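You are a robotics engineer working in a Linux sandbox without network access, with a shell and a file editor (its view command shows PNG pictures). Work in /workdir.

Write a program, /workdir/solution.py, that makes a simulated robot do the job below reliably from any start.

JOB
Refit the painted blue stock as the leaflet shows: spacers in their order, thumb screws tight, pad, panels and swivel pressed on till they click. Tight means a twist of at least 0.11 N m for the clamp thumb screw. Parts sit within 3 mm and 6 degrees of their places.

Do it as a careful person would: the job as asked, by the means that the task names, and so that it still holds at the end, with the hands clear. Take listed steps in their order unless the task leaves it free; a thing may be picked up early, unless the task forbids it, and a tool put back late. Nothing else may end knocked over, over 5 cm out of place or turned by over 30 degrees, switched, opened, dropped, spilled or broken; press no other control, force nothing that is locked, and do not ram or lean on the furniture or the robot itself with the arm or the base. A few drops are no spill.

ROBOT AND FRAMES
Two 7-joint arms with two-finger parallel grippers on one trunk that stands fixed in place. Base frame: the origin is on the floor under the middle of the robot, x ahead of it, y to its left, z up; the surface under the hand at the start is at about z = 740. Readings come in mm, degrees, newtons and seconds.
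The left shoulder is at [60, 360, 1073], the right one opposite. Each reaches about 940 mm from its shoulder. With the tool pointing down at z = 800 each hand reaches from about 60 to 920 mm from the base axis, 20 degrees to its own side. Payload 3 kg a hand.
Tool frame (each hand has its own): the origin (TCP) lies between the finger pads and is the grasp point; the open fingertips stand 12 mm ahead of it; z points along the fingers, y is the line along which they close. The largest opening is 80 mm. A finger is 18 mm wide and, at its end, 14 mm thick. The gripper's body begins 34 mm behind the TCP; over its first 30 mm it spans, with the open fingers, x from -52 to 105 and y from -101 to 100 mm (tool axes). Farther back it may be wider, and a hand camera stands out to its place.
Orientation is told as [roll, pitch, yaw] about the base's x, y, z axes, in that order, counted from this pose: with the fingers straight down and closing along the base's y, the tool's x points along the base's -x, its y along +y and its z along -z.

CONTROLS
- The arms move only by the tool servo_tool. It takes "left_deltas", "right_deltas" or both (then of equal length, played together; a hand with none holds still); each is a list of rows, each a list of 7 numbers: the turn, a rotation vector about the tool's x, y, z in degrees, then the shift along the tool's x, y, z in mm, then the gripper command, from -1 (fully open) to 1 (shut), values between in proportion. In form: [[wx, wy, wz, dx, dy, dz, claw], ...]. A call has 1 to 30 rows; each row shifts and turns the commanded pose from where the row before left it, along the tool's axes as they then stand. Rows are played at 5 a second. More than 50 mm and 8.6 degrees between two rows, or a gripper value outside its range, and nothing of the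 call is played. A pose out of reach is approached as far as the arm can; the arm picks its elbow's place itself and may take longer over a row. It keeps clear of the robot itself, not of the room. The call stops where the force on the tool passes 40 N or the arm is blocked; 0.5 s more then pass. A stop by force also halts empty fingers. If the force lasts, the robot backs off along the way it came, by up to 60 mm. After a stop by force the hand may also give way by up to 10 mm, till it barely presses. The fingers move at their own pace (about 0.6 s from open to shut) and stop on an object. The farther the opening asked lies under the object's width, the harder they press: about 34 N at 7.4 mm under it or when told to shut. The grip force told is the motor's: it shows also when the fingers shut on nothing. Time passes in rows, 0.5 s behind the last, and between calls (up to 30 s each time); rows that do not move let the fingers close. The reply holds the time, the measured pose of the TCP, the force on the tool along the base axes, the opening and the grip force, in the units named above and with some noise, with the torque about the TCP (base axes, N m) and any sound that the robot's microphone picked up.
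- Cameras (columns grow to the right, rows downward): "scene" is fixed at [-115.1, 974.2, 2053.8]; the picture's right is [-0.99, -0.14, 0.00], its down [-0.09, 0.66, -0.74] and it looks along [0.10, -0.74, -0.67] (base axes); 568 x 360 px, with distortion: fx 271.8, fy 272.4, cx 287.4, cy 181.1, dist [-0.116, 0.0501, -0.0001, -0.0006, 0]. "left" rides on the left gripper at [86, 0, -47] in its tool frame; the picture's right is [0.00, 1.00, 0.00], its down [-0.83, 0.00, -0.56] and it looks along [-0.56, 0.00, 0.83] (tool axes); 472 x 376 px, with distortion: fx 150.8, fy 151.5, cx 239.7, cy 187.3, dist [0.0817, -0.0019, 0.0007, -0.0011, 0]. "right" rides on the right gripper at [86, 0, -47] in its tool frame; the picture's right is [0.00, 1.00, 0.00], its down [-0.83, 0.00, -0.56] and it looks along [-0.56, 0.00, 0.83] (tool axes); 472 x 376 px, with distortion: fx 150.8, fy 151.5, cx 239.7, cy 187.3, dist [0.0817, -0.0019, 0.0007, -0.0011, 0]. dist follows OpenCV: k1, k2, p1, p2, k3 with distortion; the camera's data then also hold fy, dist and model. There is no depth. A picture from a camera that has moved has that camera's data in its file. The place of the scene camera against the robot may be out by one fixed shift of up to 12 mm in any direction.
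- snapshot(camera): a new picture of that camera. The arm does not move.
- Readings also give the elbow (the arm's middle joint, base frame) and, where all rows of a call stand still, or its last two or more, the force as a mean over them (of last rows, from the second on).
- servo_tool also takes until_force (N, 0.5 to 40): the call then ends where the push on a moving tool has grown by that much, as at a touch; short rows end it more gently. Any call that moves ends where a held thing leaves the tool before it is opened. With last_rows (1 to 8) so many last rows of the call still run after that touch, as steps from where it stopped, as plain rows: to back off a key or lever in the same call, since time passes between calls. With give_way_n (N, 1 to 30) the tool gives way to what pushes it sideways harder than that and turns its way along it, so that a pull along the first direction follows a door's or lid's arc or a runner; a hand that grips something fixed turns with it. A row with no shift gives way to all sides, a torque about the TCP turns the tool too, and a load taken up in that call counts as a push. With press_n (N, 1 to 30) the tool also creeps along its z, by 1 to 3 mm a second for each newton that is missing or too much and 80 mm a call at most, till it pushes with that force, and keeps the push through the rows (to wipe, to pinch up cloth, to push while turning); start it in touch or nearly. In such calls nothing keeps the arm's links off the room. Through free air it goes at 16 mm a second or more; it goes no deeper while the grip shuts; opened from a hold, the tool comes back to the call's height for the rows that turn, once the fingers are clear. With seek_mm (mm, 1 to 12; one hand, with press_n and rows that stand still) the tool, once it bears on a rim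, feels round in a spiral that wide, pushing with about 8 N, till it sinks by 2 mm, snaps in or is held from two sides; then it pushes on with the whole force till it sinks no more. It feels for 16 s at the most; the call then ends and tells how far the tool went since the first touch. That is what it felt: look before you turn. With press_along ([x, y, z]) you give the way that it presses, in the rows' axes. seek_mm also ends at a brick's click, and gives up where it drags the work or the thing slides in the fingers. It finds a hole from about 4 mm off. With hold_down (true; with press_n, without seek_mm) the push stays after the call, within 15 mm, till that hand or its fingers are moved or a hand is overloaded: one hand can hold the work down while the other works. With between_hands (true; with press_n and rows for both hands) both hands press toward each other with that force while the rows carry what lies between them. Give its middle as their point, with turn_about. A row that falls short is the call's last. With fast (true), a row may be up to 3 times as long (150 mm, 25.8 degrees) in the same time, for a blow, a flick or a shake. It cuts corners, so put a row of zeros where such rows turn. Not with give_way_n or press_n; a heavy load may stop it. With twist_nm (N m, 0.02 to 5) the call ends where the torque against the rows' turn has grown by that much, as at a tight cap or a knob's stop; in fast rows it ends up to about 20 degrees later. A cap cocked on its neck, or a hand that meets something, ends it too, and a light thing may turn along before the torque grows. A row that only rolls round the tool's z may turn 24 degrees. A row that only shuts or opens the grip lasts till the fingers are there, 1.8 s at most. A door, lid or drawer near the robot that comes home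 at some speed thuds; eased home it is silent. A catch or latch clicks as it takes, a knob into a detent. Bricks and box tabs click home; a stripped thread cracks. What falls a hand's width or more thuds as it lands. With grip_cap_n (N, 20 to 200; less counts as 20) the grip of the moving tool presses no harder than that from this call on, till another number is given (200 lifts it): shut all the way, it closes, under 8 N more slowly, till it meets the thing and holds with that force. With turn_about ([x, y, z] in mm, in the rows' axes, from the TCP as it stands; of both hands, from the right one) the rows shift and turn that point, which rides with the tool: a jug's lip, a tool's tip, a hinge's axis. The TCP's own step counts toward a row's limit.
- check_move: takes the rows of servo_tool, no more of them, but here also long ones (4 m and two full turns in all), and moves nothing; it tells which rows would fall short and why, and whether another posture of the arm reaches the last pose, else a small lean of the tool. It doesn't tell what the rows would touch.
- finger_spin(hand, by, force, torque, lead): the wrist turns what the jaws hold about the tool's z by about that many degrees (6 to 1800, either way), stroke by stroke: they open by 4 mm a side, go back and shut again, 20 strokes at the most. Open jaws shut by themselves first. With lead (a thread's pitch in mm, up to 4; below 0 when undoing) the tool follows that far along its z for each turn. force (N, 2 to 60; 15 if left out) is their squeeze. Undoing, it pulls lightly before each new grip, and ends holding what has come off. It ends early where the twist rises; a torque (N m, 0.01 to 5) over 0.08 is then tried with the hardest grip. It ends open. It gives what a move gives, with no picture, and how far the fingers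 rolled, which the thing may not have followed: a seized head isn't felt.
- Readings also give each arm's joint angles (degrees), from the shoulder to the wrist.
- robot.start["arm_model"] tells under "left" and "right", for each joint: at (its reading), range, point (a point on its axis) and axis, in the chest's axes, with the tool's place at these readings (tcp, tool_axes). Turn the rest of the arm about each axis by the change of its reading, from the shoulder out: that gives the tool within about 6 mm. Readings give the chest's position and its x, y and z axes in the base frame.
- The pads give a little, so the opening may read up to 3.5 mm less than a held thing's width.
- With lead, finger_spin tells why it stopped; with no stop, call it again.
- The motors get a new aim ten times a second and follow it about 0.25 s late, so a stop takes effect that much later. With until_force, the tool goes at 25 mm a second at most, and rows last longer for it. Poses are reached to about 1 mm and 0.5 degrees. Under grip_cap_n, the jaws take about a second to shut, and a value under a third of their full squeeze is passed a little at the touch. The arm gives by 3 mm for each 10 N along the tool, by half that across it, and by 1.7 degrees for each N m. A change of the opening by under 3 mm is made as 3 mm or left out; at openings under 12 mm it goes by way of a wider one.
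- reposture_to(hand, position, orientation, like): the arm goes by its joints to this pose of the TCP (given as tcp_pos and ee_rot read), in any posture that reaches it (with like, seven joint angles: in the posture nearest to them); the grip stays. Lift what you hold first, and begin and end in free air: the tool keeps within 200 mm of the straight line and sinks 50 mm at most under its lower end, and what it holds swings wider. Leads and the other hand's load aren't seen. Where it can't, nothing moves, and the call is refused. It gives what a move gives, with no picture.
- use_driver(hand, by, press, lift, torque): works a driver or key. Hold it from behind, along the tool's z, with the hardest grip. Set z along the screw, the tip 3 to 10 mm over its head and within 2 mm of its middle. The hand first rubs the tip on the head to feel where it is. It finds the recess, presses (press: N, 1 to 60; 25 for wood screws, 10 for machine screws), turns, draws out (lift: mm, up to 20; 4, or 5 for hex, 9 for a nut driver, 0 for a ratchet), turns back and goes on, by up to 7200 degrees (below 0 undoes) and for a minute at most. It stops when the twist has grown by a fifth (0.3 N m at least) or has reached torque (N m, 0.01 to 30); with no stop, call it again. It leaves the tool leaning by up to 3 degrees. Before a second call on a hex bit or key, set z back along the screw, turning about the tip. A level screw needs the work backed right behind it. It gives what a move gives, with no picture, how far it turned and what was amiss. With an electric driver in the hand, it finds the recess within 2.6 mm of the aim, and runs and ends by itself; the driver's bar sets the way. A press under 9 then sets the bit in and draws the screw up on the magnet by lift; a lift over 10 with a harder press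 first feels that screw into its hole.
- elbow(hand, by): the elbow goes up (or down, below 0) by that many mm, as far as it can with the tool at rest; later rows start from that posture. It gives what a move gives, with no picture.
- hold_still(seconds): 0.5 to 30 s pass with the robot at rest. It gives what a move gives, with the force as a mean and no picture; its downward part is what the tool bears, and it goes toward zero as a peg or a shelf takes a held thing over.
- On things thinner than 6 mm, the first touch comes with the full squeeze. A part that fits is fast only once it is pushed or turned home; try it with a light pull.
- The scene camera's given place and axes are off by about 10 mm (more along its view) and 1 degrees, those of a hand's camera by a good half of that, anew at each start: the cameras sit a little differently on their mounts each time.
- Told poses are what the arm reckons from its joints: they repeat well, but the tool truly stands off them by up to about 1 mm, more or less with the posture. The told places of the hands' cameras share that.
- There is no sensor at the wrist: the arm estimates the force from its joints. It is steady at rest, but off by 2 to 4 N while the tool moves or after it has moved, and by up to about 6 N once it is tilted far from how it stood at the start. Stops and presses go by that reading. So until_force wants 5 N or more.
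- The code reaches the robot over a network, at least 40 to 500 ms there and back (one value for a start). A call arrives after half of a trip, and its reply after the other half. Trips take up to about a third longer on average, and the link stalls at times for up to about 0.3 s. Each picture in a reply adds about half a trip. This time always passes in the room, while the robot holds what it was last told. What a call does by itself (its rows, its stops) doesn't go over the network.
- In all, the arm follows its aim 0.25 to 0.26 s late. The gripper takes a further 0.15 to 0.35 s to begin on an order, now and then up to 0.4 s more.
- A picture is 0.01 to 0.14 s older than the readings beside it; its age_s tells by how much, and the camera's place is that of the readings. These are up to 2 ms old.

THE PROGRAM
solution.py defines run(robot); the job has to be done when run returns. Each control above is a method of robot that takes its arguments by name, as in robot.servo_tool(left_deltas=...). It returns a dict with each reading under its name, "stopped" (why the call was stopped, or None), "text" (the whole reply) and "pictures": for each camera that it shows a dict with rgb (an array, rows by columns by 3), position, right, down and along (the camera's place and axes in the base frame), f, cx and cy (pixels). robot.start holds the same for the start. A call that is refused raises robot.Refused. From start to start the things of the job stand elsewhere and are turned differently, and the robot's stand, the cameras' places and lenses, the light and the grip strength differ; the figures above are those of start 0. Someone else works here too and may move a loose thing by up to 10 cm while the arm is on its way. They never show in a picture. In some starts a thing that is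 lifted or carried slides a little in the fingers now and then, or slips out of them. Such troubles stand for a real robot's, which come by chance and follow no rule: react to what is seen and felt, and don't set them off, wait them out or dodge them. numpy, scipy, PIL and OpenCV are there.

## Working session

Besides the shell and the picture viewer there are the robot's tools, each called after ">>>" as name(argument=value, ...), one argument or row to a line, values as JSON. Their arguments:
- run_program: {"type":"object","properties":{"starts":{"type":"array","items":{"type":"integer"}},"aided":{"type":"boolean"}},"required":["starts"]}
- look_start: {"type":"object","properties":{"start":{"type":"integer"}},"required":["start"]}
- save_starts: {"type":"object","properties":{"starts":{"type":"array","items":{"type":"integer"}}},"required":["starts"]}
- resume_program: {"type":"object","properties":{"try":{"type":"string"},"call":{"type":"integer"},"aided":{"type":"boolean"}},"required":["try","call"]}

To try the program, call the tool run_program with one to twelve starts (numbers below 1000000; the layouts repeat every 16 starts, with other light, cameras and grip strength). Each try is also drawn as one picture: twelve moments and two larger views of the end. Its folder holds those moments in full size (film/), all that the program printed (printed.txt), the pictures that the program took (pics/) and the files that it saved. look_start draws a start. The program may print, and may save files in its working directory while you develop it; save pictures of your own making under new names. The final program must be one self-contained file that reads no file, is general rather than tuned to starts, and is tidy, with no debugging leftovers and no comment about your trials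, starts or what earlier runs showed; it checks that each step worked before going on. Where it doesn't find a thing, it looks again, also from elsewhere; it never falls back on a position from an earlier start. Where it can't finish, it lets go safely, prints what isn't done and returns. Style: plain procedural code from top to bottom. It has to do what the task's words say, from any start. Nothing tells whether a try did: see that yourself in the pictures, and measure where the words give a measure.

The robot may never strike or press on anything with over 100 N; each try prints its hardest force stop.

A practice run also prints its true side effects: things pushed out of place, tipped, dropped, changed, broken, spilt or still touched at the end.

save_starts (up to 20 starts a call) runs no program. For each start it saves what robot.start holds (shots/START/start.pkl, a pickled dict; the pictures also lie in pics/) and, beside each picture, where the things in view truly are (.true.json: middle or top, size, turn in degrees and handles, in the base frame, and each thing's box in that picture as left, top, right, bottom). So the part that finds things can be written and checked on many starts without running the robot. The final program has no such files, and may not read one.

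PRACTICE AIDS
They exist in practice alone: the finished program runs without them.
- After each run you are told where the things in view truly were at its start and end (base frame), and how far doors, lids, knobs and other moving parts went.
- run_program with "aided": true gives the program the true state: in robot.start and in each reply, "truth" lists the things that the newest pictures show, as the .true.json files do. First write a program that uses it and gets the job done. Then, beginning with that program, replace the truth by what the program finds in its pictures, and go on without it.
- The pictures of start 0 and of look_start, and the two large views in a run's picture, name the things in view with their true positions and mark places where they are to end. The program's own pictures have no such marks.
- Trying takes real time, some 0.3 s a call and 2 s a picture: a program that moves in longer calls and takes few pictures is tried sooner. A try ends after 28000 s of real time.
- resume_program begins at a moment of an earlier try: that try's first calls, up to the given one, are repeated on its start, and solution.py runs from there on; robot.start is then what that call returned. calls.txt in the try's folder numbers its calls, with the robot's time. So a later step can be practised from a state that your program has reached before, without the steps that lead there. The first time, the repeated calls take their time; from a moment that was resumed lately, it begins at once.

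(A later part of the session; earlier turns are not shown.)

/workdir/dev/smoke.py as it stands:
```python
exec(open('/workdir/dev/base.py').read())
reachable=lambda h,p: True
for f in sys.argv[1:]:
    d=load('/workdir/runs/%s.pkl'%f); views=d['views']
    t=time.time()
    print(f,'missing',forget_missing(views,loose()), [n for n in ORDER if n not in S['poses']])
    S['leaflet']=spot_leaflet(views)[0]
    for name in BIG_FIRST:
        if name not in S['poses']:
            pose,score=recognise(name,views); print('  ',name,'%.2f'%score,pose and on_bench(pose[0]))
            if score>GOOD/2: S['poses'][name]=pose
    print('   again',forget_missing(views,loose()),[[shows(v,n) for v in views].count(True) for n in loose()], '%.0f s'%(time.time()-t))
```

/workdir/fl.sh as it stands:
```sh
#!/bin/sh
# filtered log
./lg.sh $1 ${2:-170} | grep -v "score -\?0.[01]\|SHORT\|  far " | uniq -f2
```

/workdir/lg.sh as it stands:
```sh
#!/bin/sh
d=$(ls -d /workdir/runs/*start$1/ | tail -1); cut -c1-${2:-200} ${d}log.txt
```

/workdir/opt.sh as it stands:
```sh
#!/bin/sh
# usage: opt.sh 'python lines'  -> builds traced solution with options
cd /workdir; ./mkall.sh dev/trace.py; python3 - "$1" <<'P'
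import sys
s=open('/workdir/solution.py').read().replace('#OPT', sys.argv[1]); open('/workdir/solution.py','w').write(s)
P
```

>>> resume_program(
  try="078_start66",
  call=716,
  aided=true,
)

```text
start 66: the program ran to its end; ended at 1997 s after 447 calls; force stops 0; side effects: none; picture: runs/080_start66/film.png
truly, at the start (base frame, mm): white butt spacer middle [635.0, -264.0, 771.0], turned 0.0 degrees; grey butt spacer middle [635.0, -159.0, 771.0], turned 0.0 degrees; orange butt spacer middle [635.0, -212.0, 771.0], turned 0.0 degrees; blue cheek rest middle [466.0, -235.0, 771.0], turned 93.0 degrees; black recoil pad middle [635.0, -318.0, 771.0], turned 0.0 degrees; clamp thumb screw middle [739.0, 278.0, 765.0], turned -77.0 degrees; clamp thumb screw middle [459.0, 192.0, 765.0], turned -54.0 degrees; carbon side panel middle [680.0, 420.0, 764.0], turned -90.0 degrees; rubber grip panel middle [617.0, 392.0, 762.0], turned -178.0 degrees; push button swivel middle [469.0, 345.0, 784.0], turned 0.0 degrees; blue butt stock middle [626.0, 142.0, 785.0], turned -90.0 degrees; beige work board middle [580.0, 70.0, 764.0], turned -90.0 degrees; stock leaflet middle [928.0, 192.0, 873.0], turned -88.0 degrees; brass rod guide middle [715.0, 595.0, 767.0], turned -90.0 degrees; wooden rod handle middle [860.0, 545.0, 811.0], turned -90.0 degrees
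truly, at the end (base frame, mm): white butt spacer middle [626.0, -28.0, 784.0], turned -1.0 degrees; grey butt spacer middle [625.0, -36.0, 784.0], turned -1.0 degrees; orange butt spacer middle [625.0, -44.0, 784.0], turned -1.0 degrees; blue cheek rest middle [587.0, 70.0, 785.0], turned -91.0 degrees; black recoil pad middle [624.0, -62.0, 785.0], turned -1.0 degrees; clamp thumb screw middle [599.0, 30.0, 808.0], turned -136.0 degrees; clamp thumb screw middle [601.0, 108.0, 808.0], turned 47.0 degrees; carbon side panel middle [651.0, 95.0, 805.0], turned -91.0 degrees; rubber grip panel middle [654.0, 241.0, 806.0], turned 88.0 degrees; push button swivel middle [656.0, -1.0, 815.0], turned -93.0 degrees; blue butt stock middle [628.0, 143.0, 785.0], turned -91.0 degrees; beige work board middle [580.0, 71.0, 764.0], turned -90.0 degrees; stock leaflet middle [928.0, 192.0, 873.0], turned -88.0 degrees
done
```

```bash
cd /workdir && ./fl.sh 66 170 | head -24;  ./fl.sh 66 170 | tail -24; ./opt.sh "MAXTRY=10" && python3 dev/smoke.py 057_start35/survey021 2>&1 | tail -2
```

```text
 716  1151 PART second thumb screw real 0
 728  1161    stock [ -0.3   1.2 785.6] yaw -0.1 err [-0.2 -1.5  0.6] yaw 0.0
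 743  1175    fit second thumb screw score 0.52 at [ 55.1 136.1 766.5] yaw -60.3 tilt 89.2 | err [ 0.1 -1.5  1.3] true yaw 153.0 tilt 90 pics [4]
 756  1213    fit rubber panel score 0.85 at [ -9.5 249.4 760.9] yaw -87.6 tilt 23.2 | err [-0.1 -1.2  0.8] true yaw -178.0 tilt 25 pics [7]
 757  1213   carry rubber panel to [-100.   70.  760.] yaw -0
 757  1213   pick left rubber panel cost 5.9 lean [-1.2 23.2] yaw 2 at [ 0.  0. 16.] cant 0
 766  1245     shut on 54.8 miss [0.2 0.1 0.6] F [1.5 1.4 0.7] J [-11.8, 41.2, 9.4, 102.3, -7.0, 60.4, 3.7]
 767  1246    picked w 54.8
 771  1252    inhand rubber panel shift [-0.1 -0.1  0.4] turn [-0.4  1.3  0. ] w 54.8 at [-99.9  69.2 810.7] yaw -90.0 tilt 1.6 | err [-0.6 -1.3  0.8] true yaw 180.0 tilt
 774  1258      feel left [ -0.  -0. -21.] went 13.9 at [-100.    70.6  777.5] F [0.2 1.4 1.6] stop
 789  1277    fit second thumb screw score 0.52 at [ 55.2 136.2 766.4] yaw -175.6 tilt 88.5 | err [ 0.1 -1.5  1.1] true yaw 153.0 tilt 90 pics [12]
 790  1277   nudge second thumb screw from [ 88.5 111.5 769.5] (array([ 0., 11., -0.]), 30.90285295847352) by [-14.1  14.2   0. ]
 799  1324      feel left [-14.1  14.2   0. ] went 19.7 at [ 75.1 125.9 769.7] F [1.3 0.2 0.7] 
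 815  1344    fit second thumb screw score 0.57 at [ 50.3 141.9 766.4] yaw 128.8 tilt 89.2 | err [ 0.4 -2.1  1.2] true yaw 142.0 tilt 90 pics [16]
 816  1344   nudge second thumb screw from [ 19.2 166.  777.5] (array([ 0.,  7., -0.]), -120.09714704152644) by [ 86.5 -50.1   0. ]
 820  1386      feel left [ 86.5 -50.1   0. ] went 100.5 at [106.  115.5 776.2] F [ 0.9  1.2 -0.9] 
 836  1400    fit second thumb screw score 0.42 at [191.4 103.5 754.6] yaw -175.1 tilt 89.7 | err [ 0.2 -2.   0.5] true yaw -178.0 tilt 90 pics [20]
 850  1415    fit second thumb screw score 0.42 at [191.4 103.7 755.2] yaw 179.6 tilt 89.6 | err [ 0.1 -1.8  1.1] true yaw -178.0 tilt 90 pics [23]
 851  1415   carry second thumb screw to [-160.    45.   766.5] yaw 135
 851  1415   pick left second thumb screw cost 23.0 lean [22.8 -6.8] yaw 1 at [19.3  2.5  4. ] cant 0
 858  1451     shut on 10.7 miss [0.4 0.  0.3] F [0.7 0.2 0.6] J [16.5, 63.4, -4.9, 64.5, -24.3, 53.9, 29.9]
 859  1453    picked w 10.7
 863  1459    inhand second thumb screw shift [0. 0. 0.] turn [0. 0. 0.] w 10.7 at [-159.6   44.6  827.4] yaw 45.5 tilt 66.8 | err [-2.3 -3.7 -2.5] true yaw 126.0 tilt 87
 867  1468      feel left [ -0.  -0. -21.] went 14.3 at [-159.3   49.5  786.5] F [0.  1.6 1.1] stop
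1077  1892    fit carbon panel score 0.80 at [ 24.5 -47.6 805.3] yaw -1.3 tilt 1.1 | err [-0.5 -1.4  0.9] true yaw -91.0 tilt 0 pics [55]
1077  1892   home carbon panel
1077  1892 PART swivel real 480
1089  1903    stock [  1.3   0.5 785.5] yaw -1.3 err [-0.5 -1.2  0.5] yaw -1.0
1101  1916    fit swivel score 0.44 at [-155.6  202.5  780. ] yaw 89.7 tilt 0.6 | err [ 0.9 -0.9  1.7] true yaw 0.0 tilt 0 pics [61]
1102  1916   pick left swivel cost 0.0 lean [-0.6  0.1] yaw 11 at [0.  0.  8.5] cant 0
1110  1928     shut on 12.8 miss [-0.   0.2 -0.3] F [ 1.7  1.1 -0.6] J [2.5, 15.7, -0.1, 152.6, 1.2, 11.8, 12.0]
1111  1929    picked w 12.8
1117  1938    inhand swivel shift [-0.  -0.4 -0.5] turn [-0.1  0.5  0.2] w 12.8 at [  30.3 -144.5  833.1] yaw -1.4 tilt 0.5 | err [ 0.2 -1.3  1.8] true yaw -92.0 tilt 1 p
1122  1945      feel left [ -0.   -0.  -13.5] went 3.3 at [  31.3 -144.3  827.4] F [0.8 0.7 0.4] stop
1129  1953      feel left [ -0.   -0.  -13.5] went 3.6 at [  30.5 -143.9  827.1] F [ 1.5  0.4 -0.5] stop
1133  1958      feel left [ -0.   -0.  -13.5] went 2.7 at [  30.8 -145.5  828. ] F [ 1.7 -0.2  0.5] stop
1140  1966      feel left [ -0.   -0.  -13.5] went 3.6 at [  31.3 -143.2  827.1] F [0.3 0.7 0.8] stop
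1144  1972      feel left [ -0.   -0.  -13.5] went 11.2 at [  30.6 -143.4  819.5] F [2.6 1.2 3. ] 
1145  1972       heard: snap
1145  1974      press left 12 at [  30.5 -143.6  818.2] F [ 1.3  0.7 10.3]
1161  1990    stock [  1.4   0.5 785.5] yaw -1.3 err [-0.5 -1.1  0.5] yaw -1.0
1161  1990    fit swivel score 0.49 at [  30.5 -144.9  810.6] yaw -3.2 tilt 1.2 | err [ 0.3 -2.8  1.2] true yaw -93.0 tilt 0 pics [66]
1161  1990   home swivel
1162  1996 END real 537
1163  1996 FINAL second thumb screw [-1.3  0.  -0.2] yaw -45.0 tilt 0
1163  1996 FINAL rubber panel [ 0.3  0.  -0.1] yaw 179.0 tilt 0
1163  1996 FINAL carbon panel [-0.5 -0.1  0.4] yaw 0.0 tilt 0
1163  1996 FINAL swivel [-1.8  0.9 -1.2] yaw -2.0 tilt 0
   second thumb screw 0.33 [128.41 142.93 754.01]
   again False [1, 1, 1, 0, 1, 2, 1, 2, 2, 2] 9 s
```

>>> run_program(
  starts=[73,74,75,76,77,78,79,80,81,82,83,84],
  aided=true,
)

```text
start 73: the program ran to its end; ended at 1685 s after 1119 calls; force stops 0; side effects: none; picture: runs/081_start73/film.png
truly, at the start (base frame, mm): white butt spacer middle [685.0, -364.0, 771.0], turned 0.0 degrees; grey butt spacer middle [685.0, -259.0, 771.0], turned 0.0 degrees; orange butt spacer middle [685.0, -312.0, 771.0], turned 0.0 degrees; blue cheek rest middle [503.0, -278.0, 771.0], turned -100.0 degrees; black recoil pad middle [685.0, -418.0, 771.0], turned 0.0 degrees; clamp thumb screw middle [647.0, 414.0, 753.0], turned -7.0 degrees; clamp thumb screw middle [470.0, 36.0, 754.0], turned 132.0 degrees; carbon side panel middle [780.0, 280.0, 755.0], turned 31.0 degrees; rubber grip panel middle [482.0, 393.0, 757.0], turned -21.0 degrees; push button swivel middle [519.0, 245.0, 784.0], turned 0.0 degrees; blue butt stock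 middle [676.0, 43.0, 785.0], turned -90.0 degrees; beige work board middle [630.0, -30.0, 764.0], turned -90.0 degrees; stock leaflet middle [963.0, -43.0, 873.0], turned -95.0 degrees
truly, at the end (base frame, mm): white butt spacer middle [675.0, -129.0, 784.0], turned -1.0 degrees; grey butt spacer middle [674.0, -137.0, 784.0], turned -1.0 degrees; orange butt spacer middle [675.0, -145.0, 784.0], turned -1.0 degrees; blue cheek rest middle [637.0, -30.0, 785.0], turned -92.0 degrees; black recoil pad middle [674.0, -162.0, 785.0], turned -1.0 degrees; clamp thumb screw middle [649.0, -70.0, 808.0], turned 178.0 degrees; clamp thumb screw middle [650.0, 8.0, 808.0], turned 137.0 degrees; carbon side panel middle [700.0, -5.0, 805.0], turned 89.0 degrees; rubber grip panel middle [704.0, 141.0, 806.0], turned -91.0 degrees; push button swivel middle [706.0, -102.0, 815.0], turned -92.0 degrees; blue butt stock middle [677.0, 43.0, 785.0], turned -91.0 degrees; beige work board middle [630.0, -29.0, 764.0], turned -90.0 degrees; stock leaflet middle [963.0, -43.0, 873.0], turned -95.0 degrees
done

start 74: the program ran to its end; ended at 1620 s after 1094 calls; force stops 0; side effects: none; picture: runs/081_start74/film.png
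truly, at the start (base frame, mm): white butt spacer middle [685.0, -264.0, 771.0], turned 0.0 degrees; grey butt spacer middle [685.0, -159.0, 771.0], turned 0.0 degrees; orange butt spacer middle [685.0, -212.0, 771.0], turned 0.0 degrees; blue cheek rest middle [505.0, -41.0, 771.0], turned 41.0 degrees; black recoil pad middle [685.0, -318.0, 771.0], turned 0.0 degrees; clamp thumb screw middle [477.0, 476.0, 765.0], turned -105.0 degrees; clamp thumb screw middle [579.0, 106.0, 765.0], turned 53.0 degrees; carbon side panel middle [789.0, 402.0, 755.0], turned -163.0 degrees; rubber grip panel middle [554.0, 252.0, 762.0], turned 21.0 degrees; push button swivel middle [519.0, 345.0, 784.0], turned 0.0 degrees; blue butt stock middle [676.0, 143.0, 785.0], turned -90.0 degrees; beige work board middle [630.0, 70.0, 764.0], turned -90.0 degrees
truly, at the end (base frame, mm): white butt spacer middle [674.0, -28.0, 784.0], turned -1.0 degrees; grey butt spacer middle [674.0, -36.0, 784.0], turned -1.0 degrees; orange butt spacer middle [674.0, -44.0, 784.0], turned -1.0 degrees; blue cheek rest middle [637.0, 71.0, 785.0], turned -91.0 degrees; black recoil pad middle [674.0, -61.0, 785.0], turned -1.0 degrees; clamp thumb screw middle [649.0, 109.0, 808.0], turned 67.0 degrees; clamp thumb screw middle [648.0, 31.0, 808.0], turned -134.0 degrees; carbon side panel middle [699.0, 96.0, 805.0], turned -91.0 degrees; rubber grip panel middle [702.0, 242.0, 806.0], turned -91.0 degrees; push button swivel middle [705.0, -1.0, 815.0], turned -94.0 degrees; blue butt stock middle [676.0, 144.0, 785.0], turned -91.0 degrees; beige work board middle [630.0, 71.0, 764.0], turned -90.0 degrees; stock leaflet middle [933.0, -2.0, 873.0], turned -93.0 degrees
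trying again: the first thumb screw was not gripped well
done

start 75: the program ran to its end; ended at 2164 s after 1387 calls; force stops 1, the hardest at 60 N; side effects: none; picture: runs/081_start75/film.png
truly, at the start (base frame, mm): white butt spacer middle [585.0, -364.0, 771.0], turned 0.0 degrees; grey butt spacer middle [585.0, -259.0, 771.0], turned 0.0 degrees; orange butt spacer middle [585.0, -312.0, 771.0], turned 0.0 degrees; blue cheek rest middle [432.0, -436.0, 771.0], turned 103.0 degrees; black recoil pad middle [585.0, -418.0, 771.0], turned 0.0 degrees; clamp thumb screw middle [526.0, 247.0, 765.0], turned 147.0 degrees; clamp thumb screw middle [481.0, 343.0, 761.0], turned 156.0 degrees; carbon side panel middle [415.0, 144.0, 760.0], turned -77.0 degrees; rubber grip panel middle [662.0, 319.0, 763.0], turned -47.0 degrees; push button swivel middle [419.0, 245.0, 784.0], turned 0.0 degrees; blue butt stock middle [576.0, 42.0, 785.0], turned -90.0 degrees; stock leaflet middle [870.0, 2.0, 873.0], turned -108.0 degrees; wooden rod handle middle [810.0, 445.0, 811.0], turned -90.0 degrees; beige work board middle [530.0, -30.0, 764.0], turned -90.0 degrees
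truly, at the end (base frame, mm): white butt spacer middle [575.0, -117.0, 784.0], turned -1.0 degrees; grey butt spacer middle [574.0, -125.0, 784.0], turned -1.0 degrees; orange butt spacer middle [574.0, -133.0, 784.0], turned -1.0 degrees; blue cheek rest middle [535.0, -19.0, 785.0], turned -91.0 degrees; black recoil pad middle [574.0, -150.0, 785.0], turned -1.0 degrees; clamp thumb screw middle [549.0, 20.0, 808.0], turned 165.0 degrees; clamp thumb screw middle [548.0, -58.0, 808.0], turned -133.0 degrees; carbon side panel middle [599.0, 7.0, 805.0], turned -91.0 degrees; rubber grip panel middle [601.0, 153.0, 806.0], turned -91.0 degrees; push button swivel middle [605.0, -90.0, 815.0], turned -91.0 degrees; blue butt stock middle [576.0, 55.0, 785.0], turned -91.0 degrees; beige work board middle [529.0, -18.0, 764.0], turned -90.0 degrees; stock leaflet middle [870.0, 2.0, 873.0], turned -108.0 degrees
trying again: the second thumb screw cannot be gripped for its seat
trying again: the left arm does not get out of the way
trying again: the swivel is not where it was
trying again: the swivel is not where it was
trying again: the swivel is not where it was
trying again: the swivel is not where it was
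trying again: the swivel has slipped
trying again: the swivel is not where it was
done

start 76: the program ran to its end; ended at 1830 s after 1018 calls; force stops 0; side effects: none; picture: runs/081_start76/film.png
truly, at the start (base frame, mm): white butt spacer middle [635.0, -264.0, 771.0], turned 0.0 degrees; grey butt spacer middle [635.0, -159.0, 771.0], turned 0.0 degrees; orange butt spacer middle [635.0, -212.0, 771.0], turned 0.0 degrees; blue cheek rest middle [470.0, -28.0, 771.0], turned 66.0 degrees; black recoil pad middle [635.0, -318.0, 771.0], turned 0.0 degrees; clamp thumb screw middle [535.0, 351.0, 766.0], turned -147.0 degrees; clamp thumb screw middle [508.0, 258.0, 766.0], turned -112.0 degrees; carbon side panel middle [743.0, 431.0, 755.0], turned 129.0 degrees; rubber grip panel middle [632.0, 403.0, 762.0], turned 132.0 degrees; push button swivel middle [469.0, 345.0, 784.0], turned 0.0 degrees; blue butt stock middle [626.0, 143.0, 785.0], turned -90.0 degrees; beige work board middle [580.0, 70.0, 764.0], turned -90.0 degrees
truly, at the end (base frame, mm): white butt spacer middle [624.0, -28.0, 784.0], turned -1.0 degrees; grey butt spacer middle [623.0, -36.0, 784.0], turned -1.0 degrees; orange butt spacer middle [623.0, -44.0, 784.0], turned -1.0 degrees; blue cheek rest middle [585.0, 70.0, 785.0], turned -91.0 degrees; black recoil pad middle [623.0, -62.0, 785.0], turned -1.0 degrees; clamp thumb screw middle [597.0, 30.0, 808.0], turned 146.0 degrees; clamp thumb screw middle [599.0, 108.0, 808.0], turned -132.0 degrees; carbon side panel middle [649.0, 95.0, 805.0], turned 89.0 degrees; rubber grip panel middle [652.0, 241.0, 806.0], turned 89.0 degrees; push button swivel middle [654.0, -1.0, 815.0], turned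 -92.0 degrees; blue butt stock middle [626.0, 143.0, 785.0], turned -91.0 degrees; beige work board middle [580.0, 71.0, 764.0], turned -90.0 degrees; stock leaflet middle [911.0, 48.0, 873.0], turned -93.0 degrees
done

start 77: the program ran to its end; ended at 1453 s after 953 calls; force stops 0; side effects: none; picture: runs/081_start77/film.png
truly, at the start (base frame, mm): white butt spacer middle [635.0, -264.0, 771.0], turned 0.0 degrees; grey butt spacer middle [635.0, -159.0, 771.0], turned 0.0 degrees; orange butt spacer middle [635.0, -212.0, 771.0], turned 0.0 degrees; blue cheek rest middle [469.0, -338.0, 771.0], turned 114.0 degrees; black recoil pad middle [635.0, -318.0, 771.0], turned 0.0 degrees; clamp thumb screw middle [616.0, 449.0, 765.0], turned -62.0 degrees; clamp thumb screw middle [517.0, 158.0, 765.0], turned 10.0 degrees; carbon side panel middle [729.0, 435.0, 756.0], turned -177.0 degrees; rubber grip panel middle [482.0, 258.0, 762.0], turned 125.0 degrees; push button swivel middle [469.0, 345.0, 784.0], turned 0.0 degrees; blue butt stock middle [626.0, 142.0, 785.0], turned -90.0 degrees; beige work board middle [580.0, 70.0, 764.0], turned -90.0 degrees; stock leaflet middle [918.0, 30.0, 873.0], turned -88.0 degrees
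truly, at the end (base frame, mm): white butt spacer middle [625.0, -28.0, 784.0], turned -1.0 degrees; grey butt spacer middle [625.0, -36.0, 784.0], turned -1.0 degrees; orange butt spacer middle [625.0, -44.0, 784.0], turned -1.0 degrees; blue cheek rest middle [587.0, 70.0, 785.0], turned -90.0 degrees; black recoil pad middle [625.0, -61.0, 785.0], turned -1.0 degrees; clamp thumb screw middle [599.0, 109.0, 808.0], turned 137.0 degrees; clamp thumb screw middle [598.0, 31.0, 808.0], turned 176.0 degrees; carbon side panel middle [649.0, 96.0, 805.0], turned 89.0 degrees; rubber grip panel middle [651.0, 242.0, 806.0], turned 89.0 degrees; push button swivel middle [656.0, 0.0, 815.0], turned -92.0 degrees; blue butt stock middle [626.0, 144.0, 785.0], turned -91.0 degrees; beige work board middle [580.0, 70.0, 764.0], turned -90.0 degrees; stock leaflet middle [918.0, 30.0, 873.0], turned -88.0 degrees
done

start 78: the program ran to its end; ended at 1451 s after 974 calls; force stops 0; side effects: none; picture: runs/081_start78/film.png
truly, at the start (base frame, mm): white butt spacer middle [585.0, -364.0, 771.0], turned 0.0 degrees; grey butt spacer middle [585.0, -259.0, 771.0], turned 0.0 degrees; orange butt spacer middle [585.0, -312.0, 771.0], turned 0.0 degrees; blue cheek rest middle [419.0, 22.0, 771.0], turned 163.0 degrees; black recoil pad middle [585.0, -418.0, 771.0], turned 0.0 degrees; clamp thumb screw middle [531.0, 268.0, 765.0], turned 119.0 degrees; clamp thumb screw middle [690.0, 341.0, 765.0], turned -45.0 degrees; carbon side panel middle [630.0, 320.0, 764.0], turned -90.0 degrees; rubber grip panel middle [496.0, 356.0, 762.0], turned 88.0 degrees; blue butt stock middle [576.0, 43.0, 785.0], turned -90.0 degrees; beige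 work board middle [530.0, -30.0, 764.0], turned -90.0 degrees; stock leaflet middle [842.0, -49.0, 873.0], turned -89.0 degrees; wooden rod handle middle [810.0, 445.0, 811.0], turned -90.0 degrees
truly, at the end (base frame, mm): white butt spacer middle [578.0, -128.0, 784.0], turned -1.0 degrees; grey butt spacer middle [578.0, -136.0, 784.0], turned -1.0 degrees; orange butt spacer middle [578.0, -144.0, 784.0], turned -1.0 degrees; blue cheek rest middle [538.0, -30.0, 785.0], turned -91.0 degrees; black recoil pad middle [577.0, -161.0, 785.0], turned -1.0 degrees; clamp thumb screw middle [552.0, 9.0, 808.0], turned 167.0 degrees; clamp thumb screw middle [551.0, -69.0, 808.0], turned 157.0 degrees; carbon side panel middle [602.0, -4.0, 805.0], turned -91.0 degrees; rubber grip panel middle [604.0, 142.0, 806.0], turned 89.0 degrees; push button swivel middle [609.0, -100.0, 815.0], turned -92.0 degrees; blue butt stock middle [579.0, 44.0, 785.0], turned -91.0 degrees; beige work board middle [530.0, -29.0, 764.0], turned -90.0 degrees; stock leaflet middle [842.0, -49.0, 873.0], turned -89.0 degrees
done

start 79: the program ran to its end; ended at 1733 s after 1153 calls; force stops 0; side effects: none; picture: runs/081_start79/film.png
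truly, at the start (base frame, mm): white butt spacer middle [635.0, -314.0, 771.0], turned 0.0 degrees; grey butt spacer middle [635.0, -209.0, 771.0], turned 0.0 degrees; orange butt spacer middle [635.0, -262.0, 771.0], turned 0.0 degrees; blue cheek rest middle [480.0, 9.0, 771.0], turned 118.0 degrees; black recoil pad middle [635.0, -368.0, 771.0], turned 0.0 degrees; clamp thumb screw middle [592.0, 300.0, 766.0], turned -168.0 degrees; clamp thumb screw middle [504.0, 348.0, 766.0], turned -15.0 degrees; carbon side panel middle [746.0, 376.0, 755.0], turned 41.0 degrees; rubber grip panel middle [484.0, 162.0, 762.0], turned 160.0 degrees; push button swivel middle [469.0, 295.0, 784.0], turned 0.0 degrees; blue butt stock middle [626.0, 92.0, 785.0], turned -90.0 degrees; beige work board middle [580.0, 20.0, 764.0], turned -90.0 degrees
truly, at the end (base frame, mm): white butt spacer middle [622.0, -78.0, 784.0], turned -2.0 degrees; grey butt spacer middle [622.0, -86.0, 784.0], turned -2.0 degrees; orange butt spacer middle [622.0, -94.0, 784.0], turned -2.0 degrees; blue cheek rest middle [585.0, 20.0, 785.0], turned -91.0 degrees; black recoil pad middle [621.0, -112.0, 785.0], turned -2.0 degrees; clamp thumb screw middle [598.0, 58.0, 808.0], turned 164.0 degrees; clamp thumb screw middle [596.0, -20.0, 808.0], turned -162.0 degrees; carbon side panel middle [648.0, 45.0, 805.0], turned 88.0 degrees; rubber grip panel middle [652.0, 191.0, 806.0], turned 88.0 degrees; push button swivel middle [654.0, -52.0, 815.0], turned -92.0 degrees; blue butt stock middle [625.0, 93.0, 785.0], turned -92.0 degrees; beige work board middle [580.0, 21.0, 764.0], turned -90.0 degrees; stock leaflet middle [908.0, 17.0, 873.0], turned -84.0 degrees
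trying again: the second thumb screw was not gripped well
done

start 80: the program ran to its end; ended at 1436 s after 984 calls; force stops 0; side effects: none; picture: runs/081_start80/film.png
truly, at the start (base frame, mm): white butt spacer middle [685.0, -314.0, 771.0], turned 0.0 degrees; grey butt spacer middle [685.0, -209.0, 771.0], turned 0.0 degrees; orange butt spacer middle [685.0, -262.0, 771.0], turned 0.0 degrees; blue cheek rest middle [514.0, -399.0, 771.0], turned 156.0 degrees; black recoil pad middle [685.0, -368.0, 771.0], turned 0.0 degrees; clamp thumb screw middle [567.0, 453.0, 765.0], turned 56.0 degrees; clamp thumb screw middle [528.0, 129.0, 765.0], turned -60.0 degrees; carbon side panel middle [745.0, 370.0, 764.0], turned 167.0 degrees; rubber grip panel middle [584.0, 347.0, 763.0], turned 107.0 degrees; push button swivel middle [519.0, 295.0, 784.0], turned 0.0 degrees; blue butt stock middle [676.0, 93.0, 785.0], turned -90.0 degrees; beige work board middle [630.0, 20.0, 764.0], turned -90.0 degrees
truly, at the end (base frame, mm): white butt spacer middle [679.0, -78.0, 784.0], turned 0.0 degrees; grey butt spacer middle [679.0, -86.0, 784.0], turned -1.0 degrees; orange butt spacer middle [679.0, -94.0, 784.0], turned -1.0 degrees; blue cheek rest middle [638.0, 20.0, 785.0], turned -91.0 degrees; black recoil pad middle [678.0, -111.0, 785.0], turned -1.0 degrees; clamp thumb screw middle [652.0, -19.0, 808.0], turned -175.0 degrees; clamp thumb screw middle [652.0, 59.0, 808.0], turned -163.0 degrees; carbon side panel middle [702.0, 46.0, 805.0], turned 89.0 degrees; rubber grip panel middle [704.0, 192.0, 806.0], turned 90.0 degrees; push button swivel middle [709.0, -50.0, 815.0], turned -92.0 degrees; blue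 butt stock middle [679.0, 94.0, 785.0], turned -91.0 degrees; beige work board middle [630.0, 21.0, 764.0], turned -90.0 degrees; stock leaflet middle [960.0, 79.0, 873.0], turned -87.0 degrees
done

start 81: the program ran to its end; ended at 1782 s after 967 calls; force stops 1, the hardest at 40 N; side effects: none; picture: runs/081_start81/film.png
truly, at the start (base frame, mm): white butt spacer middle [585.0, -214.0, 771.0], turned 0.0 degrees; grey butt spacer middle [585.0, -109.0, 771.0], turned 0.0 degrees; orange butt spacer middle [585.0, -162.0, 771.0], turned 0.0 degrees; blue cheek rest middle [417.0, -43.0, 771.0], turned 140.0 degrees; black recoil pad middle [585.0, -268.0, 771.0], turned 0.0 degrees; clamp thumb screw middle [358.0, 242.0, 749.0], turned -129.0 degrees; clamp thumb screw middle [474.0, 115.0, 765.0], turned -51.0 degrees; carbon side panel middle [637.0, 502.0, 764.0], turned -179.0 degrees; rubber grip panel middle [444.0, 339.0, 762.0], turned 69.0 degrees; push button swivel middle [419.0, 395.0, 784.0], turned 0.0 degrees; blue butt stock middle [576.0, 193.0, 785.0], turned -90.0 degrees; stock leaflet middle [813.0, 137.0, 873.0], turned -89.0 degrees; beige work board middle [530.0, 120.0, 764.0], turned -90.0 degrees
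truly, at the end (base frame, mm): white butt spacer middle [574.0, 22.0, 784.0], turned -2.0 degrees; grey butt spacer middle [574.0, 14.0, 784.0], turned -1.0 degrees; orange butt spacer middle [574.0, 6.0, 784.0], turned -1.0 degrees; blue cheek rest middle [537.0, 120.0, 785.0], turned -92.0 degrees; black recoil pad middle [573.0, -12.0, 785.0], turned -1.0 degrees; clamp thumb screw middle [548.0, 81.0, 808.0], turned 137.0 degrees; clamp thumb screw middle [550.0, 159.0, 808.0], turned -166.0 degrees; carbon side panel middle [600.0, 145.0, 805.0], turned 89.0 degrees; rubber grip panel middle [603.0, 291.0, 806.0], turned 89.0 degrees; push button swivel middle [605.0, 49.0, 815.0], turned -92.0 degrees; blue butt stock middle [577.0, 193.0, 785.0], turned -91.0 degrees; beige work board middle [530.0, 121.0, 764.0], turned -90.0 degrees; stock leaflet middle [813.0, 137.0, 873.0], turned -89.0 degrees
done

start 82: the program ran to its end; ended at 1406 s after 957 calls; force stops 0; side effects: none; picture: runs/081_start82/film.png
truly, at the start (base frame, mm): white butt spacer middle [635.0, -264.0, 771.0], turned 0.0 degrees; grey butt spacer middle [635.0, -159.0, 771.0], turned 0.0 degrees; orange butt spacer middle [635.0, -212.0, 771.0], turned 0.0 degrees; blue cheek rest middle [466.0, -235.0, 771.0], turned 93.0 degrees; black recoil pad middle [635.0, -318.0, 771.0], turned 0.0 degrees; clamp thumb screw middle [739.0, 278.0, 765.0], turned -77.0 degrees; clamp thumb screw middle [459.0, 192.0, 765.0], turned -54.0 degrees; carbon side panel middle [680.0, 420.0, 764.0], turned -90.0 degrees; rubber grip panel middle [617.0, 392.0, 762.0], turned -178.0 degrees; push button swivel middle [469.0, 345.0, 784.0], turned 0.0 degrees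; blue butt stock middle [626.0, 143.0, 785.0], turned -90.0 degrees; beige work board middle [580.0, 70.0, 764.0], turned -90.0 degrees
truly, at the end (base frame, mm): white butt spacer middle [626.0, -28.0, 784.0], turned -1.0 degrees; grey butt spacer middle [626.0, -36.0, 784.0], turned -1.0 degrees; orange butt spacer middle [626.0, -44.0, 784.0], turned -1.0 degrees; blue cheek rest middle [587.0, 70.0, 785.0], turned -90.0 degrees; black recoil pad middle [626.0, -61.0, 785.0], turned -1.0 degrees; clamp thumb screw middle [600.0, 109.0, 808.0], turned 171.0 degrees; clamp thumb screw middle [599.0, 31.0, 808.0], turned -131.0 degrees; carbon side panel middle [650.0, 96.0, 805.0], turned -91.0 degrees; rubber grip panel middle [652.0, 242.0, 806.0], turned 89.0 degrees; push button swivel middle [657.0, 0.0, 815.0], turned -91.0 degrees; blue butt stock middle [627.0, 144.0, 785.0], turned -91.0 degrees; beige work board middle [580.0, 71.0, 764.0], turned -90.0 degrees; stock leaflet middle [928.0, 192.0, 873.0], turned -88.0 degrees
done

start 83: the program ran to its end; ended at 1193 s after 854 calls; force stops 0; side effects: none; picture: runs/081_start83/film.png
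truly, at the start (base frame, mm): white butt spacer middle [635.0, -364.0, 771.0], turned 0.0 degrees; grey butt spacer middle [635.0, -259.0, 771.0], turned 0.0 degrees; orange butt spacer middle [635.0, -312.0, 771.0], turned 0.0 degrees; blue cheek rest middle [457.0, -405.0, 771.0], turned -170.0 degrees; black recoil pad middle [635.0, -418.0, 771.0], turned 0.0 degrees; clamp thumb screw middle [766.0, 185.0, 749.0], turned -37.0 degrees; clamp thumb screw middle [477.0, 54.0, 766.0], turned 89.0 degrees; carbon side panel middle [755.0, 100.0, 748.0], turned -87.0 degrees; rubber grip panel middle [563.0, 367.0, 762.0], turned -144.0 degrees; push button swivel middle [469.0, 245.0, 784.0], turned 0.0 degrees; blue butt stock middle [626.0, 42.0, 785.0], turned -90.0 degrees; beige work board middle [580.0, -30.0, 764.0], turned -90.0 degrees; stock leaflet middle [891.0, -59.0, 873.0], turned -86.0 degrees
truly, at the end (base frame, mm): white butt spacer middle [627.0, -127.0, 784.0], turned 0.0 degrees; grey butt spacer middle [644.0, 238.0, 771.0], turned 135.0 degrees; orange butt spacer middle [635.0, -312.0, 771.0], turned 0.0 degrees; blue cheek rest middle [458.0, -405.0, 771.0], turned -170.0 degrees; black recoil pad middle [635.0, -418.0, 771.0], turned 0.0 degrees; clamp thumb screw middle [497.0, 173.0, 765.0], turned -44.0 degrees; clamp thumb screw middle [473.0, 85.0, 762.0], turned -119.0 degrees; carbon side panel middle [755.0, 100.0, 748.0], turned -87.0 degrees; rubber grip panel middle [563.0, 367.0, 762.0], turned -144.0 degrees; blue butt stock middle [626.0, 44.0, 785.0], turned -90.0 degrees; beige work board middle [580.0, -30.0, 764.0], turned -90.0 degrees; stock leaflet middle [891.0, -59.0, 873.0], turned -86.0 degrees
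trying again: the grey spacer has slipped
trying again: the grey spacer cannot be set upright
trying again: the grey spacer cannot be gripped for its seat
trying again: the grey spacer cannot be gripped for its seat
trying again: the grey spacer cannot be gripped for its seat
trying again: the grey spacer cannot be gripped for its seat
trying again: the grey spacer cannot be gripped for its seat
trying again: the grey spacer cannot be gripped for its seat
trying again: the grey spacer cannot be gripped for its seat
trying again: the grey spacer cannot be gripped for its seat
not done: grey spacer, orange spacer, recoil pad, cheek rest, first thumb screw, second thumb screw, rubber panel, carbon panel, swivel

start 84: the program ran to its end; ended at 1869 s after 1018 calls; force stops 0; side effects: none; picture: runs/081_start84/film.png
truly, at the start (base frame, mm): white butt spacer middle [585.0, -214.0, 771.0], turned 0.0 degrees; grey butt spacer middle [585.0, -109.0, 771.0], turned 0.0 degrees; orange butt spacer middle [585.0, -162.0, 771.0], turned 0.0 degrees; blue cheek rest middle [413.0, 1.0, 771.0], turned 151.0 degrees; black recoil pad middle [585.0, -268.0, 771.0], turned 0.0 degrees; clamp thumb screw middle [513.0, 422.0, 766.0], turned -32.0 degrees; clamp thumb screw middle [501.0, 502.0, 766.0], turned -54.0 degrees; carbon side panel middle [698.0, 448.0, 755.0], turned 47.0 degrees; rubber grip panel middle [369.0, 286.0, 756.0], turned 52.0 degrees; push button swivel middle [419.0, 395.0, 784.0], turned 0.0 degrees; blue butt stock middle [576.0, 192.0, 785.0], turned -90.0 degrees; beige work board middle [530.0, 120.0, 764.0], turned -90.0 degrees; stock leaflet middle [844.0, 108.0, 873.0], turned -87.0 degrees
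truly, at the end (base frame, mm): white butt spacer middle [575.0, 22.0, 784.0], turned -1.0 degrees; grey butt spacer middle [575.0, 14.0, 784.0], turned -1.0 degrees; orange butt spacer middle [574.0, 6.0, 784.0], turned -1.0 degrees; blue cheek rest middle [536.0, 120.0, 785.0], turned -91.0 degrees; black recoil pad middle [574.0, -11.0, 785.0], turned -1.0 degrees; clamp thumb screw middle [549.0, 159.0, 808.0], turned -75.0 degrees; clamp thumb screw middle [548.0, 81.0, 808.0], turned -45.0 degrees; carbon side panel middle [599.0, 146.0, 805.0], turned 89.0 degrees; rubber grip panel middle [601.0, 292.0, 806.0], turned 89.0 degrees; push button swivel middle [606.0, 49.0, 815.0], turned -91.0 degrees; blue butt stock middle [576.0, 194.0, 785.0], turned -91.0 degrees; beige work board middle [530.0, 120.0, 764.0], turned -90.0 degrees; stock leaflet middle [844.0, 108.0, 873.0], turned -87.0 degrees
done
```

```bash
cd /workdir; ./fl.sh 75 210 | awk '/PART second thumb/{f=1} f' | grep -v "feel\|leaflet" | head -48
```

```text
 644  1015 PART second thumb screw real 672
 656  1025    stock [ -0.3   0.8 784.5] yaw 0.0 err [-0.1  0.1 -0.5] yaw 0.0
 669  1036    fit second thumb screw score 0.44 at [-89.6 289.2 766.2] yaw -99.7 tilt 68.2 | err [ 0.6 -0.2 -0.4] true yaw 156.0 tilt 66 pics [98]
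 670  1036       unreachable : row 1, 2 (row 1: the arm would meet the robot's body; short by 26.0 mm and 0.0 degrees; another posture of t
 679  1036       unreachable : row 1 (row 1: the arm would meet the robot's body; short by 26.0 mm and 0.0 degrees; another posture of the 
 680  1036       unreachable : row 1, 2 (row 1: the arm would meet the robot's body; short by 26.0 mm and 0.0 degrees; another posture of t
 681  1036       unreachable : row 1 (row 1: the arm would meet the robot's body; short by 26.0 mm and 0.0 degrees; another posture of the 
 689  1036       unreachable : row 1, 2 (row 1: the arm would meet the robot's body; short by 26.0 mm and 0.0 degrees; another posture of t
 691  1036       unreachable : row 1 (row 1: the arm would meet the robot's body; short by 26.0 mm and 0.0 degrees; another posture of the 
 693  1036       unreachable : row 1, 2 (row 1: the arm would meet the robot's body; short by 26.0 mm and 0.0 degrees; another posture of t
 694  1036       unreachable : row 1 (row 1: the arm would meet the robot's body; short by 26.0 mm and 0.0 degrees; another posture of the 
 695  1036       unreachable : row 1, 2 (row 1: the arm would meet the robot's body; short by 26.0 mm and 0.0 degrees; another posture of t
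 696  1036       unreachable : row 1 (row 1: the arm would meet the robot's body; short by 26.0 mm and 0.0 degrees; another posture of the 
 701  1036       unreachable : row 1, 2 (row 1: the arm would meet the robot's body; short by 26.0 mm and 0.0 degrees; another posture of t
 703  1036       unreachable : row 1 (row 1: the arm would meet the robot's body; short by 26.0 mm and 0.0 degrees; another posture of the 
 705  1036       unreachable : row 1, 2 (row 1: the arm would meet the robot's body; short by 26.0 mm and 0.0 degrees; another posture of t
 706  1036       unreachable : row 1 (row 1: the arm would meet the robot's body; short by 26.0 mm and 0.0 degrees; another posture of the 
 707  1036       unreachable : row 1, 2 (row 1: the arm would meet the robot's body; short by 26.0 mm and 0.0 degrees; another posture of t
 707  1036 TROUBLE <run_path>.Trouble: the second thumb screw cannot be gripped for its seat ['f', 'refit', 'bring', 'fetch']
 709  1112 PART second thumb screw real 822
 709  1112   survey
 713  1115       STOP stopped (left hand): the force on the tool passed its limit at 60 N (the readings are from after the stop); the commanded pose is now the measured one
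 713  1117 TROUBLE <run_path>.Trouble: the left arm does not get out of the way ['f', 'refit', 'f', 'survey', 'take_over', 'park']
 715  1120 PART second thumb screw real 826
 715  1120   survey
 746  1160   recover second thumb screw
 759  1175    fit second thumb screw score 0.47 at [-92.8 299.4 765.9] yaw -86.0 tilt 69.0 | err [ 0.3 -0.5 -0.5] true yaw 176.0 tilt 66 pics [108]
 759  1175    fit second thumb screw score 0.20 at [-94.1 301.  762.9] yaw -179.0 tilt 167.4 | err [ 5.2 -6.8 13.1] true yaw 176.0 tilt 66 pics [108]
 772  1190    stock [ -0.7  12.7 784.4] yaw -0.4 err [ 0.5  1.  -0.6] yaw 0.0
 785  1202    fit second thumb screw score 0.44 at [-92.8 299.7 766.4] yaw -29.2 tilt 67.4 | err [ 0.4 -0.3 -0.4] true yaw 176.0 tilt 66 pics [114]
 786  1202   pick left second thumb screw cost 8.8 lean [13.4  6.5] yaw -64 at [1.6 0.  1.2] cant 0
 792  1217     shut on 25.5 miss [0.4 0.  0.4] F [ 0.5 -1.9  1.7] J [8.8, 21.7, -5.0, 143.3, -26.1, 24.8, -35.5]
 793  1218    picked w 25.5
 800  1228    inhand second thumb screw shift [-0.1  0.9 -1.4] turn [-0.3 -0.1  0.7] w 25.5 at [-28.1 -99.1 869. ] yaw 179.1 tilt 0.6 | err [0.8 1.4 1.5] true yaw -134.0 tilt 1 pic 118
 810  1245       fingers rolled: 720.0
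 818  1356       fingers rolled: 710.0
 818  1356       STOP the twist at the wrist rose to the torque asked for
 831  1427    stock [ -0.2  12.  784.4] yaw -0.9 err [ 0.   0.3 -0.6] yaw -1.0
 831  1427    fit second thumb screw score 0.57 at [ -27.7 -101.2  821.5] yaw 8.9 tilt 5.7 | err [-1.1 -0.2  1.1] true yaw -133.0 tilt 0 pics [119]
 831  1427   home second thumb screw
 831  1427 PART rubber panel real 995
 843  1437    stock [ -0.1  12.1 784.7] yaw -1.0 err [ 0.1  0.4 -0.3] yaw -1.0
 856  1448    fit rubber panel score 0.72 at [ 88.3 287.6 760.1] yaw 48.3 tilt 24.4 | err [ 0.1  0.  -0. ] true yaw -42.0 tilt 25 pics [125]
 857  1448   pick left rubber panel cost 11.7 lean [5.4 7.8] yaw -42 at [ 0.   9.  15.9] cant 0
 866  1464     shut on 54.9 miss [-0.2  0.3 -0.1] F [ 0.2 -2.1 -0.4] J [0.5, 39.2, 3.2, 106.5, -10.4, 43.1, -30.6]
 867  1465    picked w 54.9
 873  1471    inhand rubber panel shift [-0.1  0.2 -0. ] turn [-0.6  0.8 -0.1] w 57.2 at [ 25.7 109.9 824.3] yaw -0.8 tilt 1.1 | err [-0.7 -0.9 -0.6] true yaw -91.0 tilt 1 pic 129
 905  1513      press left 14 at [ 25.2 109.8 829.2] F [-3.8 -1.6 14.1]
```

```bash
cd /workdir && ./fl.sh 83 190 | awk '/PART grey/{f=1} f' | grep -v "leaflet\|inhand" | head -75
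```

```text
 192   268 PART grey spacer real 234
 204   277    stock [ -1.1   3.4 784.9] yaw 0.1 err [-0.8  1.1 -0.1] yaw 0.0
 216   287    fit grey spacer score 0.34 at [   7.5 -300.   772.5] yaw 0.2 tilt 0.3 | err [-0.4  0.7  1.5] true yaw 0.0 tilt 90 pics [40]
 217   287   pick right grey spacer cost 13.5 lean [0.3 0. ] yaw 0 at [ 0.  0. 20.] cant 0
 225   300     shut on 7.2 miss [-0.3  0.3 -0. ] F [-1.1 -0.5  0.8] J [9.2, 32.3, 0.8, 118.8, -0.6, 29.2, 10.2]
 226   302    picked w 7.2
 227   302       STOP stopped in row 2 (right hand): the held thing left the tool; the commanded pose is now the measured one
 227   303 TROUBLE <run_path>.Trouble: the grey spacer has slipped ['f', 'refit', 'bring', 'slide_in', 'level', 'touch_down', 'travel', 'check_grip']
 229   306 PART grey spacer real 253
 229   306   recover grey spacer
 241   318    fit grey spacer score 0.43 at [   7.2 -321.   761.2] yaw 0.2 tilt 108.1 | err [-0.7  0.8 -1.8] true yaw 0.0 tilt 158 pics [44]
 242   325 TROUBLE <run_path>.Trouble: the grey spacer cannot be set upright ['f', 'refit', 'f', 'recover']
 244   328 PART grey spacer real 266
 244   328   survey
 273   356   recover grey spacer
 285   370    fit grey spacer score 0.55 at [   7.1 -320.8  762.6] yaw 0.1 tilt 108.6 | err [-0.7  1.  -0.4] true yaw 0.0 tilt 158 pics [54]
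 285   370    fit grey spacer score 0.54 at [   7.1 -320.7  762.5] yaw 0.1 tilt 108.2 | err [-0.7  1.  -0.5] true yaw 0.0 tilt 158 pics [54]
 288   379   nudge grey spacer from [  92.3 -328.8  777.2] (array([12., -7.,  0.]), 90.15880995814123) by [-40.   -0.1   0. ]
 293   392      feel right [-40.   -0.1   0. ] went 40.6 at [  51.7 -328.2  777.1] F [-0.7 -0.8  2. ] 
 308   406    fit grey spacer score 0.50 at [ -29.4 -322.2  763.7] yaw 0.4 tilt 108.8 | err [-1.2  0.4  0.7] true yaw 0.0 tilt 159 pics [58]
 308   406    fit grey spacer score 0.44 at [ -30.1 -322.   763. ] yaw 0.4 tilt 108.1 | err [-2.   0.7  0. ] true yaw 0.0 tilt 159 pics [58]
 311   412   carry grey spacer to [ 20.  195.  771.2] yaw -135
 311   412   pick right grey spacer cost 3.3 lean [ 8.8 -0.5] yaw 0 at [-45.    9.5   0. ] cant None
 316   428     shut on 38.7 miss [ 0.3 -0.2  0.2] F [-0.6  0.1  0.8] J [-9.6, 27.4, 15.9, 136.5, 5.0, 15.8, -0.6]
 317   430    picked w 38.7
 317   430   pass_on right taker at [20.  0. 20.] z [-0.4  0.  -0.9] to [ 20.  195.  771.2]
 325   448     shut on 7.3 miss [ 0.7 -0.  -0.1] F [-0.4 -0.6 -0.2] J [7.3, 13.5, 17.7, 121.5, 52.3, 64.0, -33.0]
 330   465   passed [7.5, 13.3, 17.8, 121.7, 51.9, 63.5, -32.8] [-19.7, -17.5, -0.1, 148.9, 0.3, 48.6, -19.9]
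 336   477      feel left [ -0.  -0. -21.] went 12.8 at [  5.5 209.  793.5] F [-1.8 -0.7  2.7] stop
 347   494    fit grey spacer score 0.65 at [ 17.2 197.  771.8] yaw 135.5 tilt 0.1 | err [-1.   0.8  0.8] true yaw 135.0 tilt 90 pics [62]
 347   494    fit grey spacer score 0.65 at [ 17.2 197.  771.8] yaw -44.5 tilt 0.1 | err [-1.   0.7  0.8] true yaw 135.0 tilt 90 pics [62]
 347   494    fit grey spacer score 0.57 at [ 20.  194.3 771.8] yaw -44.5 tilt 0.3 | err [ 1.7 -2.   0.8] true yaw 135.0 tilt 90 pics [62]
 359   509    stock [ -1.    3.2 784.6] yaw 0.1 err [-0.7  0.9 -0.4] yaw 0.0
 367   520    fit grey spacer score 0.65 at [ 17.3 196.9 771.9] yaw 135.5 tilt 0.3 | err [-0.9  0.6  0.9] true yaw 135.0 tilt 90 pics [67]
 381   542    fit second thumb screw score 0.44 at [128.7 142.5 754.4] yaw -148.2 tilt 67.3 | err [ 0.1 -0.8  0.6] true yaw -37.0 tilt 67 pics [69]
 382   542   carry second thumb screw to [-140.   120.   766.5] yaw 135
 382   542   pick left second thumb screw cost 24.8 lean [-15.    0.2] yaw -92 at [18.8  5.   3.8] cant 0
 392   573     shut on 10.7 miss [0.5 0.2 0.5] F [-1.  -0.8  2. ] J [1.1, 53.5, 12.7, 84.7, 7.5, 40.6, -89.3]
 393   574    picked w 10.7
 403   590      feel left [ -0.  -0. -21.] went 15.2 at [-140.5  126.7  785.1] F [-2.4  1.   2.5] stop
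 417   610    fit grey spacer score 0.66 at [ 17.2 196.8 771.6] yaw 135.5 tilt 0.4 | err [-1.1  0.5  0.6] true yaw 135.0 tilt 90 pics [74]
 417   610 TROUBLE <run_path>.Trouble: the grey spacer cannot be gripped for its seat ['f', 'refit', 'bring', 'fetch']
 419   618 PART grey spacer real 438
 419   618   survey
 449   653   recover grey spacer
 458   666    fit grey spacer score 0.65 at [ 17.5 196.9 771.5] yaw 135.5 tilt 0.1 | err [-0.8  0.6  0.5] true yaw 135.0 tilt 90 pics [83]
 458   666    fit grey spacer score 0.65 at [ 17.5 196.9 771.6] yaw -44.5 tilt 0.1 | err [-0.8  0.6  0.6] true yaw 135.0 tilt 90 pics [83]
 458   666    fit grey spacer score 0.58 at [ 20.5 193.9 771.5] yaw -44.5 tilt 0.2 | err [ 2.3 -2.4  0.5] true yaw 135.0 tilt 90 pics [83]
 470   681    stock [ -1.1   3.1 784.4] yaw 0.1 err [-0.8  0.8 -0.6] yaw 0.0
 478   693    fit grey spacer score 0.67 at [ 17.4 196.9 771.6] yaw -44.5 tilt 0.2 | err [-0.8  0.7  0.6] true yaw 135.0 tilt 90 pics [88]
 478   693 TROUBLE <run_path>.Trouble: the grey spacer cannot be gripped for its seat ['f', 'refit', 'bring', 'fetch']
 480   700 PART grey spacer real 486
 480   700   survey
 510   731   recover grey spacer
 519   743    fit grey spacer score 0.67 at [ 17.4 196.8 771.8] yaw -44.5 tilt 0.2 | err [-0.9  0.5  0.8] true yaw 135.0 tilt 90 pics [97]
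 519   743    fit grey spacer score 0.48 at [ 33.5 180.7 771.7] yaw -44.4 tilt 0.4 | err [ 15.3 -15.5   0.7] true yaw 135.0 tilt 90 pics [97]
 531   759    stock [ -1.2   3.  784.6] yaw 0.1 err [-0.9  0.7 -0.4] yaw 0.0
 539   770    fit grey spacer score 0.65 at [ 17.2 196.8 771.7] yaw -44.5 tilt 0.2 | err [-1.   0.6  0.7] true yaw 135.0 tilt 90 pics [102]
 539   770 TROUBLE <run_path>.Trouble: the grey spacer cannot be gripped for its seat ['f', 'refit', 'bring', 'fetch']
 541   777 PART grey spacer real 533
 541   777   survey
 571   809   recover grey spacer
 581   823    fit grey spacer score 0.66 at [ 17.3 196.8 772. ] yaw -44.5 tilt 0.1 | err [-0.9  0.6  1. ] true yaw 135.0 tilt 90 pics [111]
 581   823    fit grey spacer score 0.51 at [ 28.1 186.1 771.9] yaw -44.4 tilt 0.3 | err [  9.9 -10.1   0.9] true yaw 135.0 tilt 90 pics [111]
 593   839    stock [ -0.9   3.3 784.5] yaw 0.1 err [-0.6  1.  -0.5] yaw 0.0
 601   851    fit grey spacer score 0.66 at [ 17.4 196.7 771.9] yaw -44.5 tilt 0.1 | err [-0.8  0.4  0.9] true yaw 135.0 tilt 90 pics [116]
 601   851 TROUBLE <run_path>.Trouble: the grey spacer cannot be gripped for its seat ['f', 'refit', 'bring', 'fetch']
 603   859 PART grey spacer real 598
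 603   859   survey
 632   892   recover grey spacer
 641   906    fit grey spacer score 0.68 at [ 17.3 196.8 771.6] yaw -44.5 tilt 0.2 | err [-0.9  0.6  0.6] true yaw 135.0 tilt 90 pics [125]
 641   906    fit grey spacer score 0.68 at [ 17.3 196.8 771.5] yaw -44.5 tilt 0.1 | err [-0.9  0.6  0.5] true yaw 135.0 tilt 90 pics [125]
 641   906    fit grey spacer score 0.61 at [ 19.3 194.9 771.4] yaw -44.5 tilt 0.2 | err [ 1.  -1.3  0.4] true yaw 135.0 tilt 90 pics [125]
 653   922    stock [ -1.1   3.  784.7] yaw 0.1 err [-0.8  0.7 -0.3] yaw 0.0
 661   933    fit grey spacer score 0.66 at [ 17.2 196.9 772.2] yaw -44.5 tilt 0.2 | err [-1.1  0.7  1.2] true yaw 135.0 tilt 90 pics [130]
```

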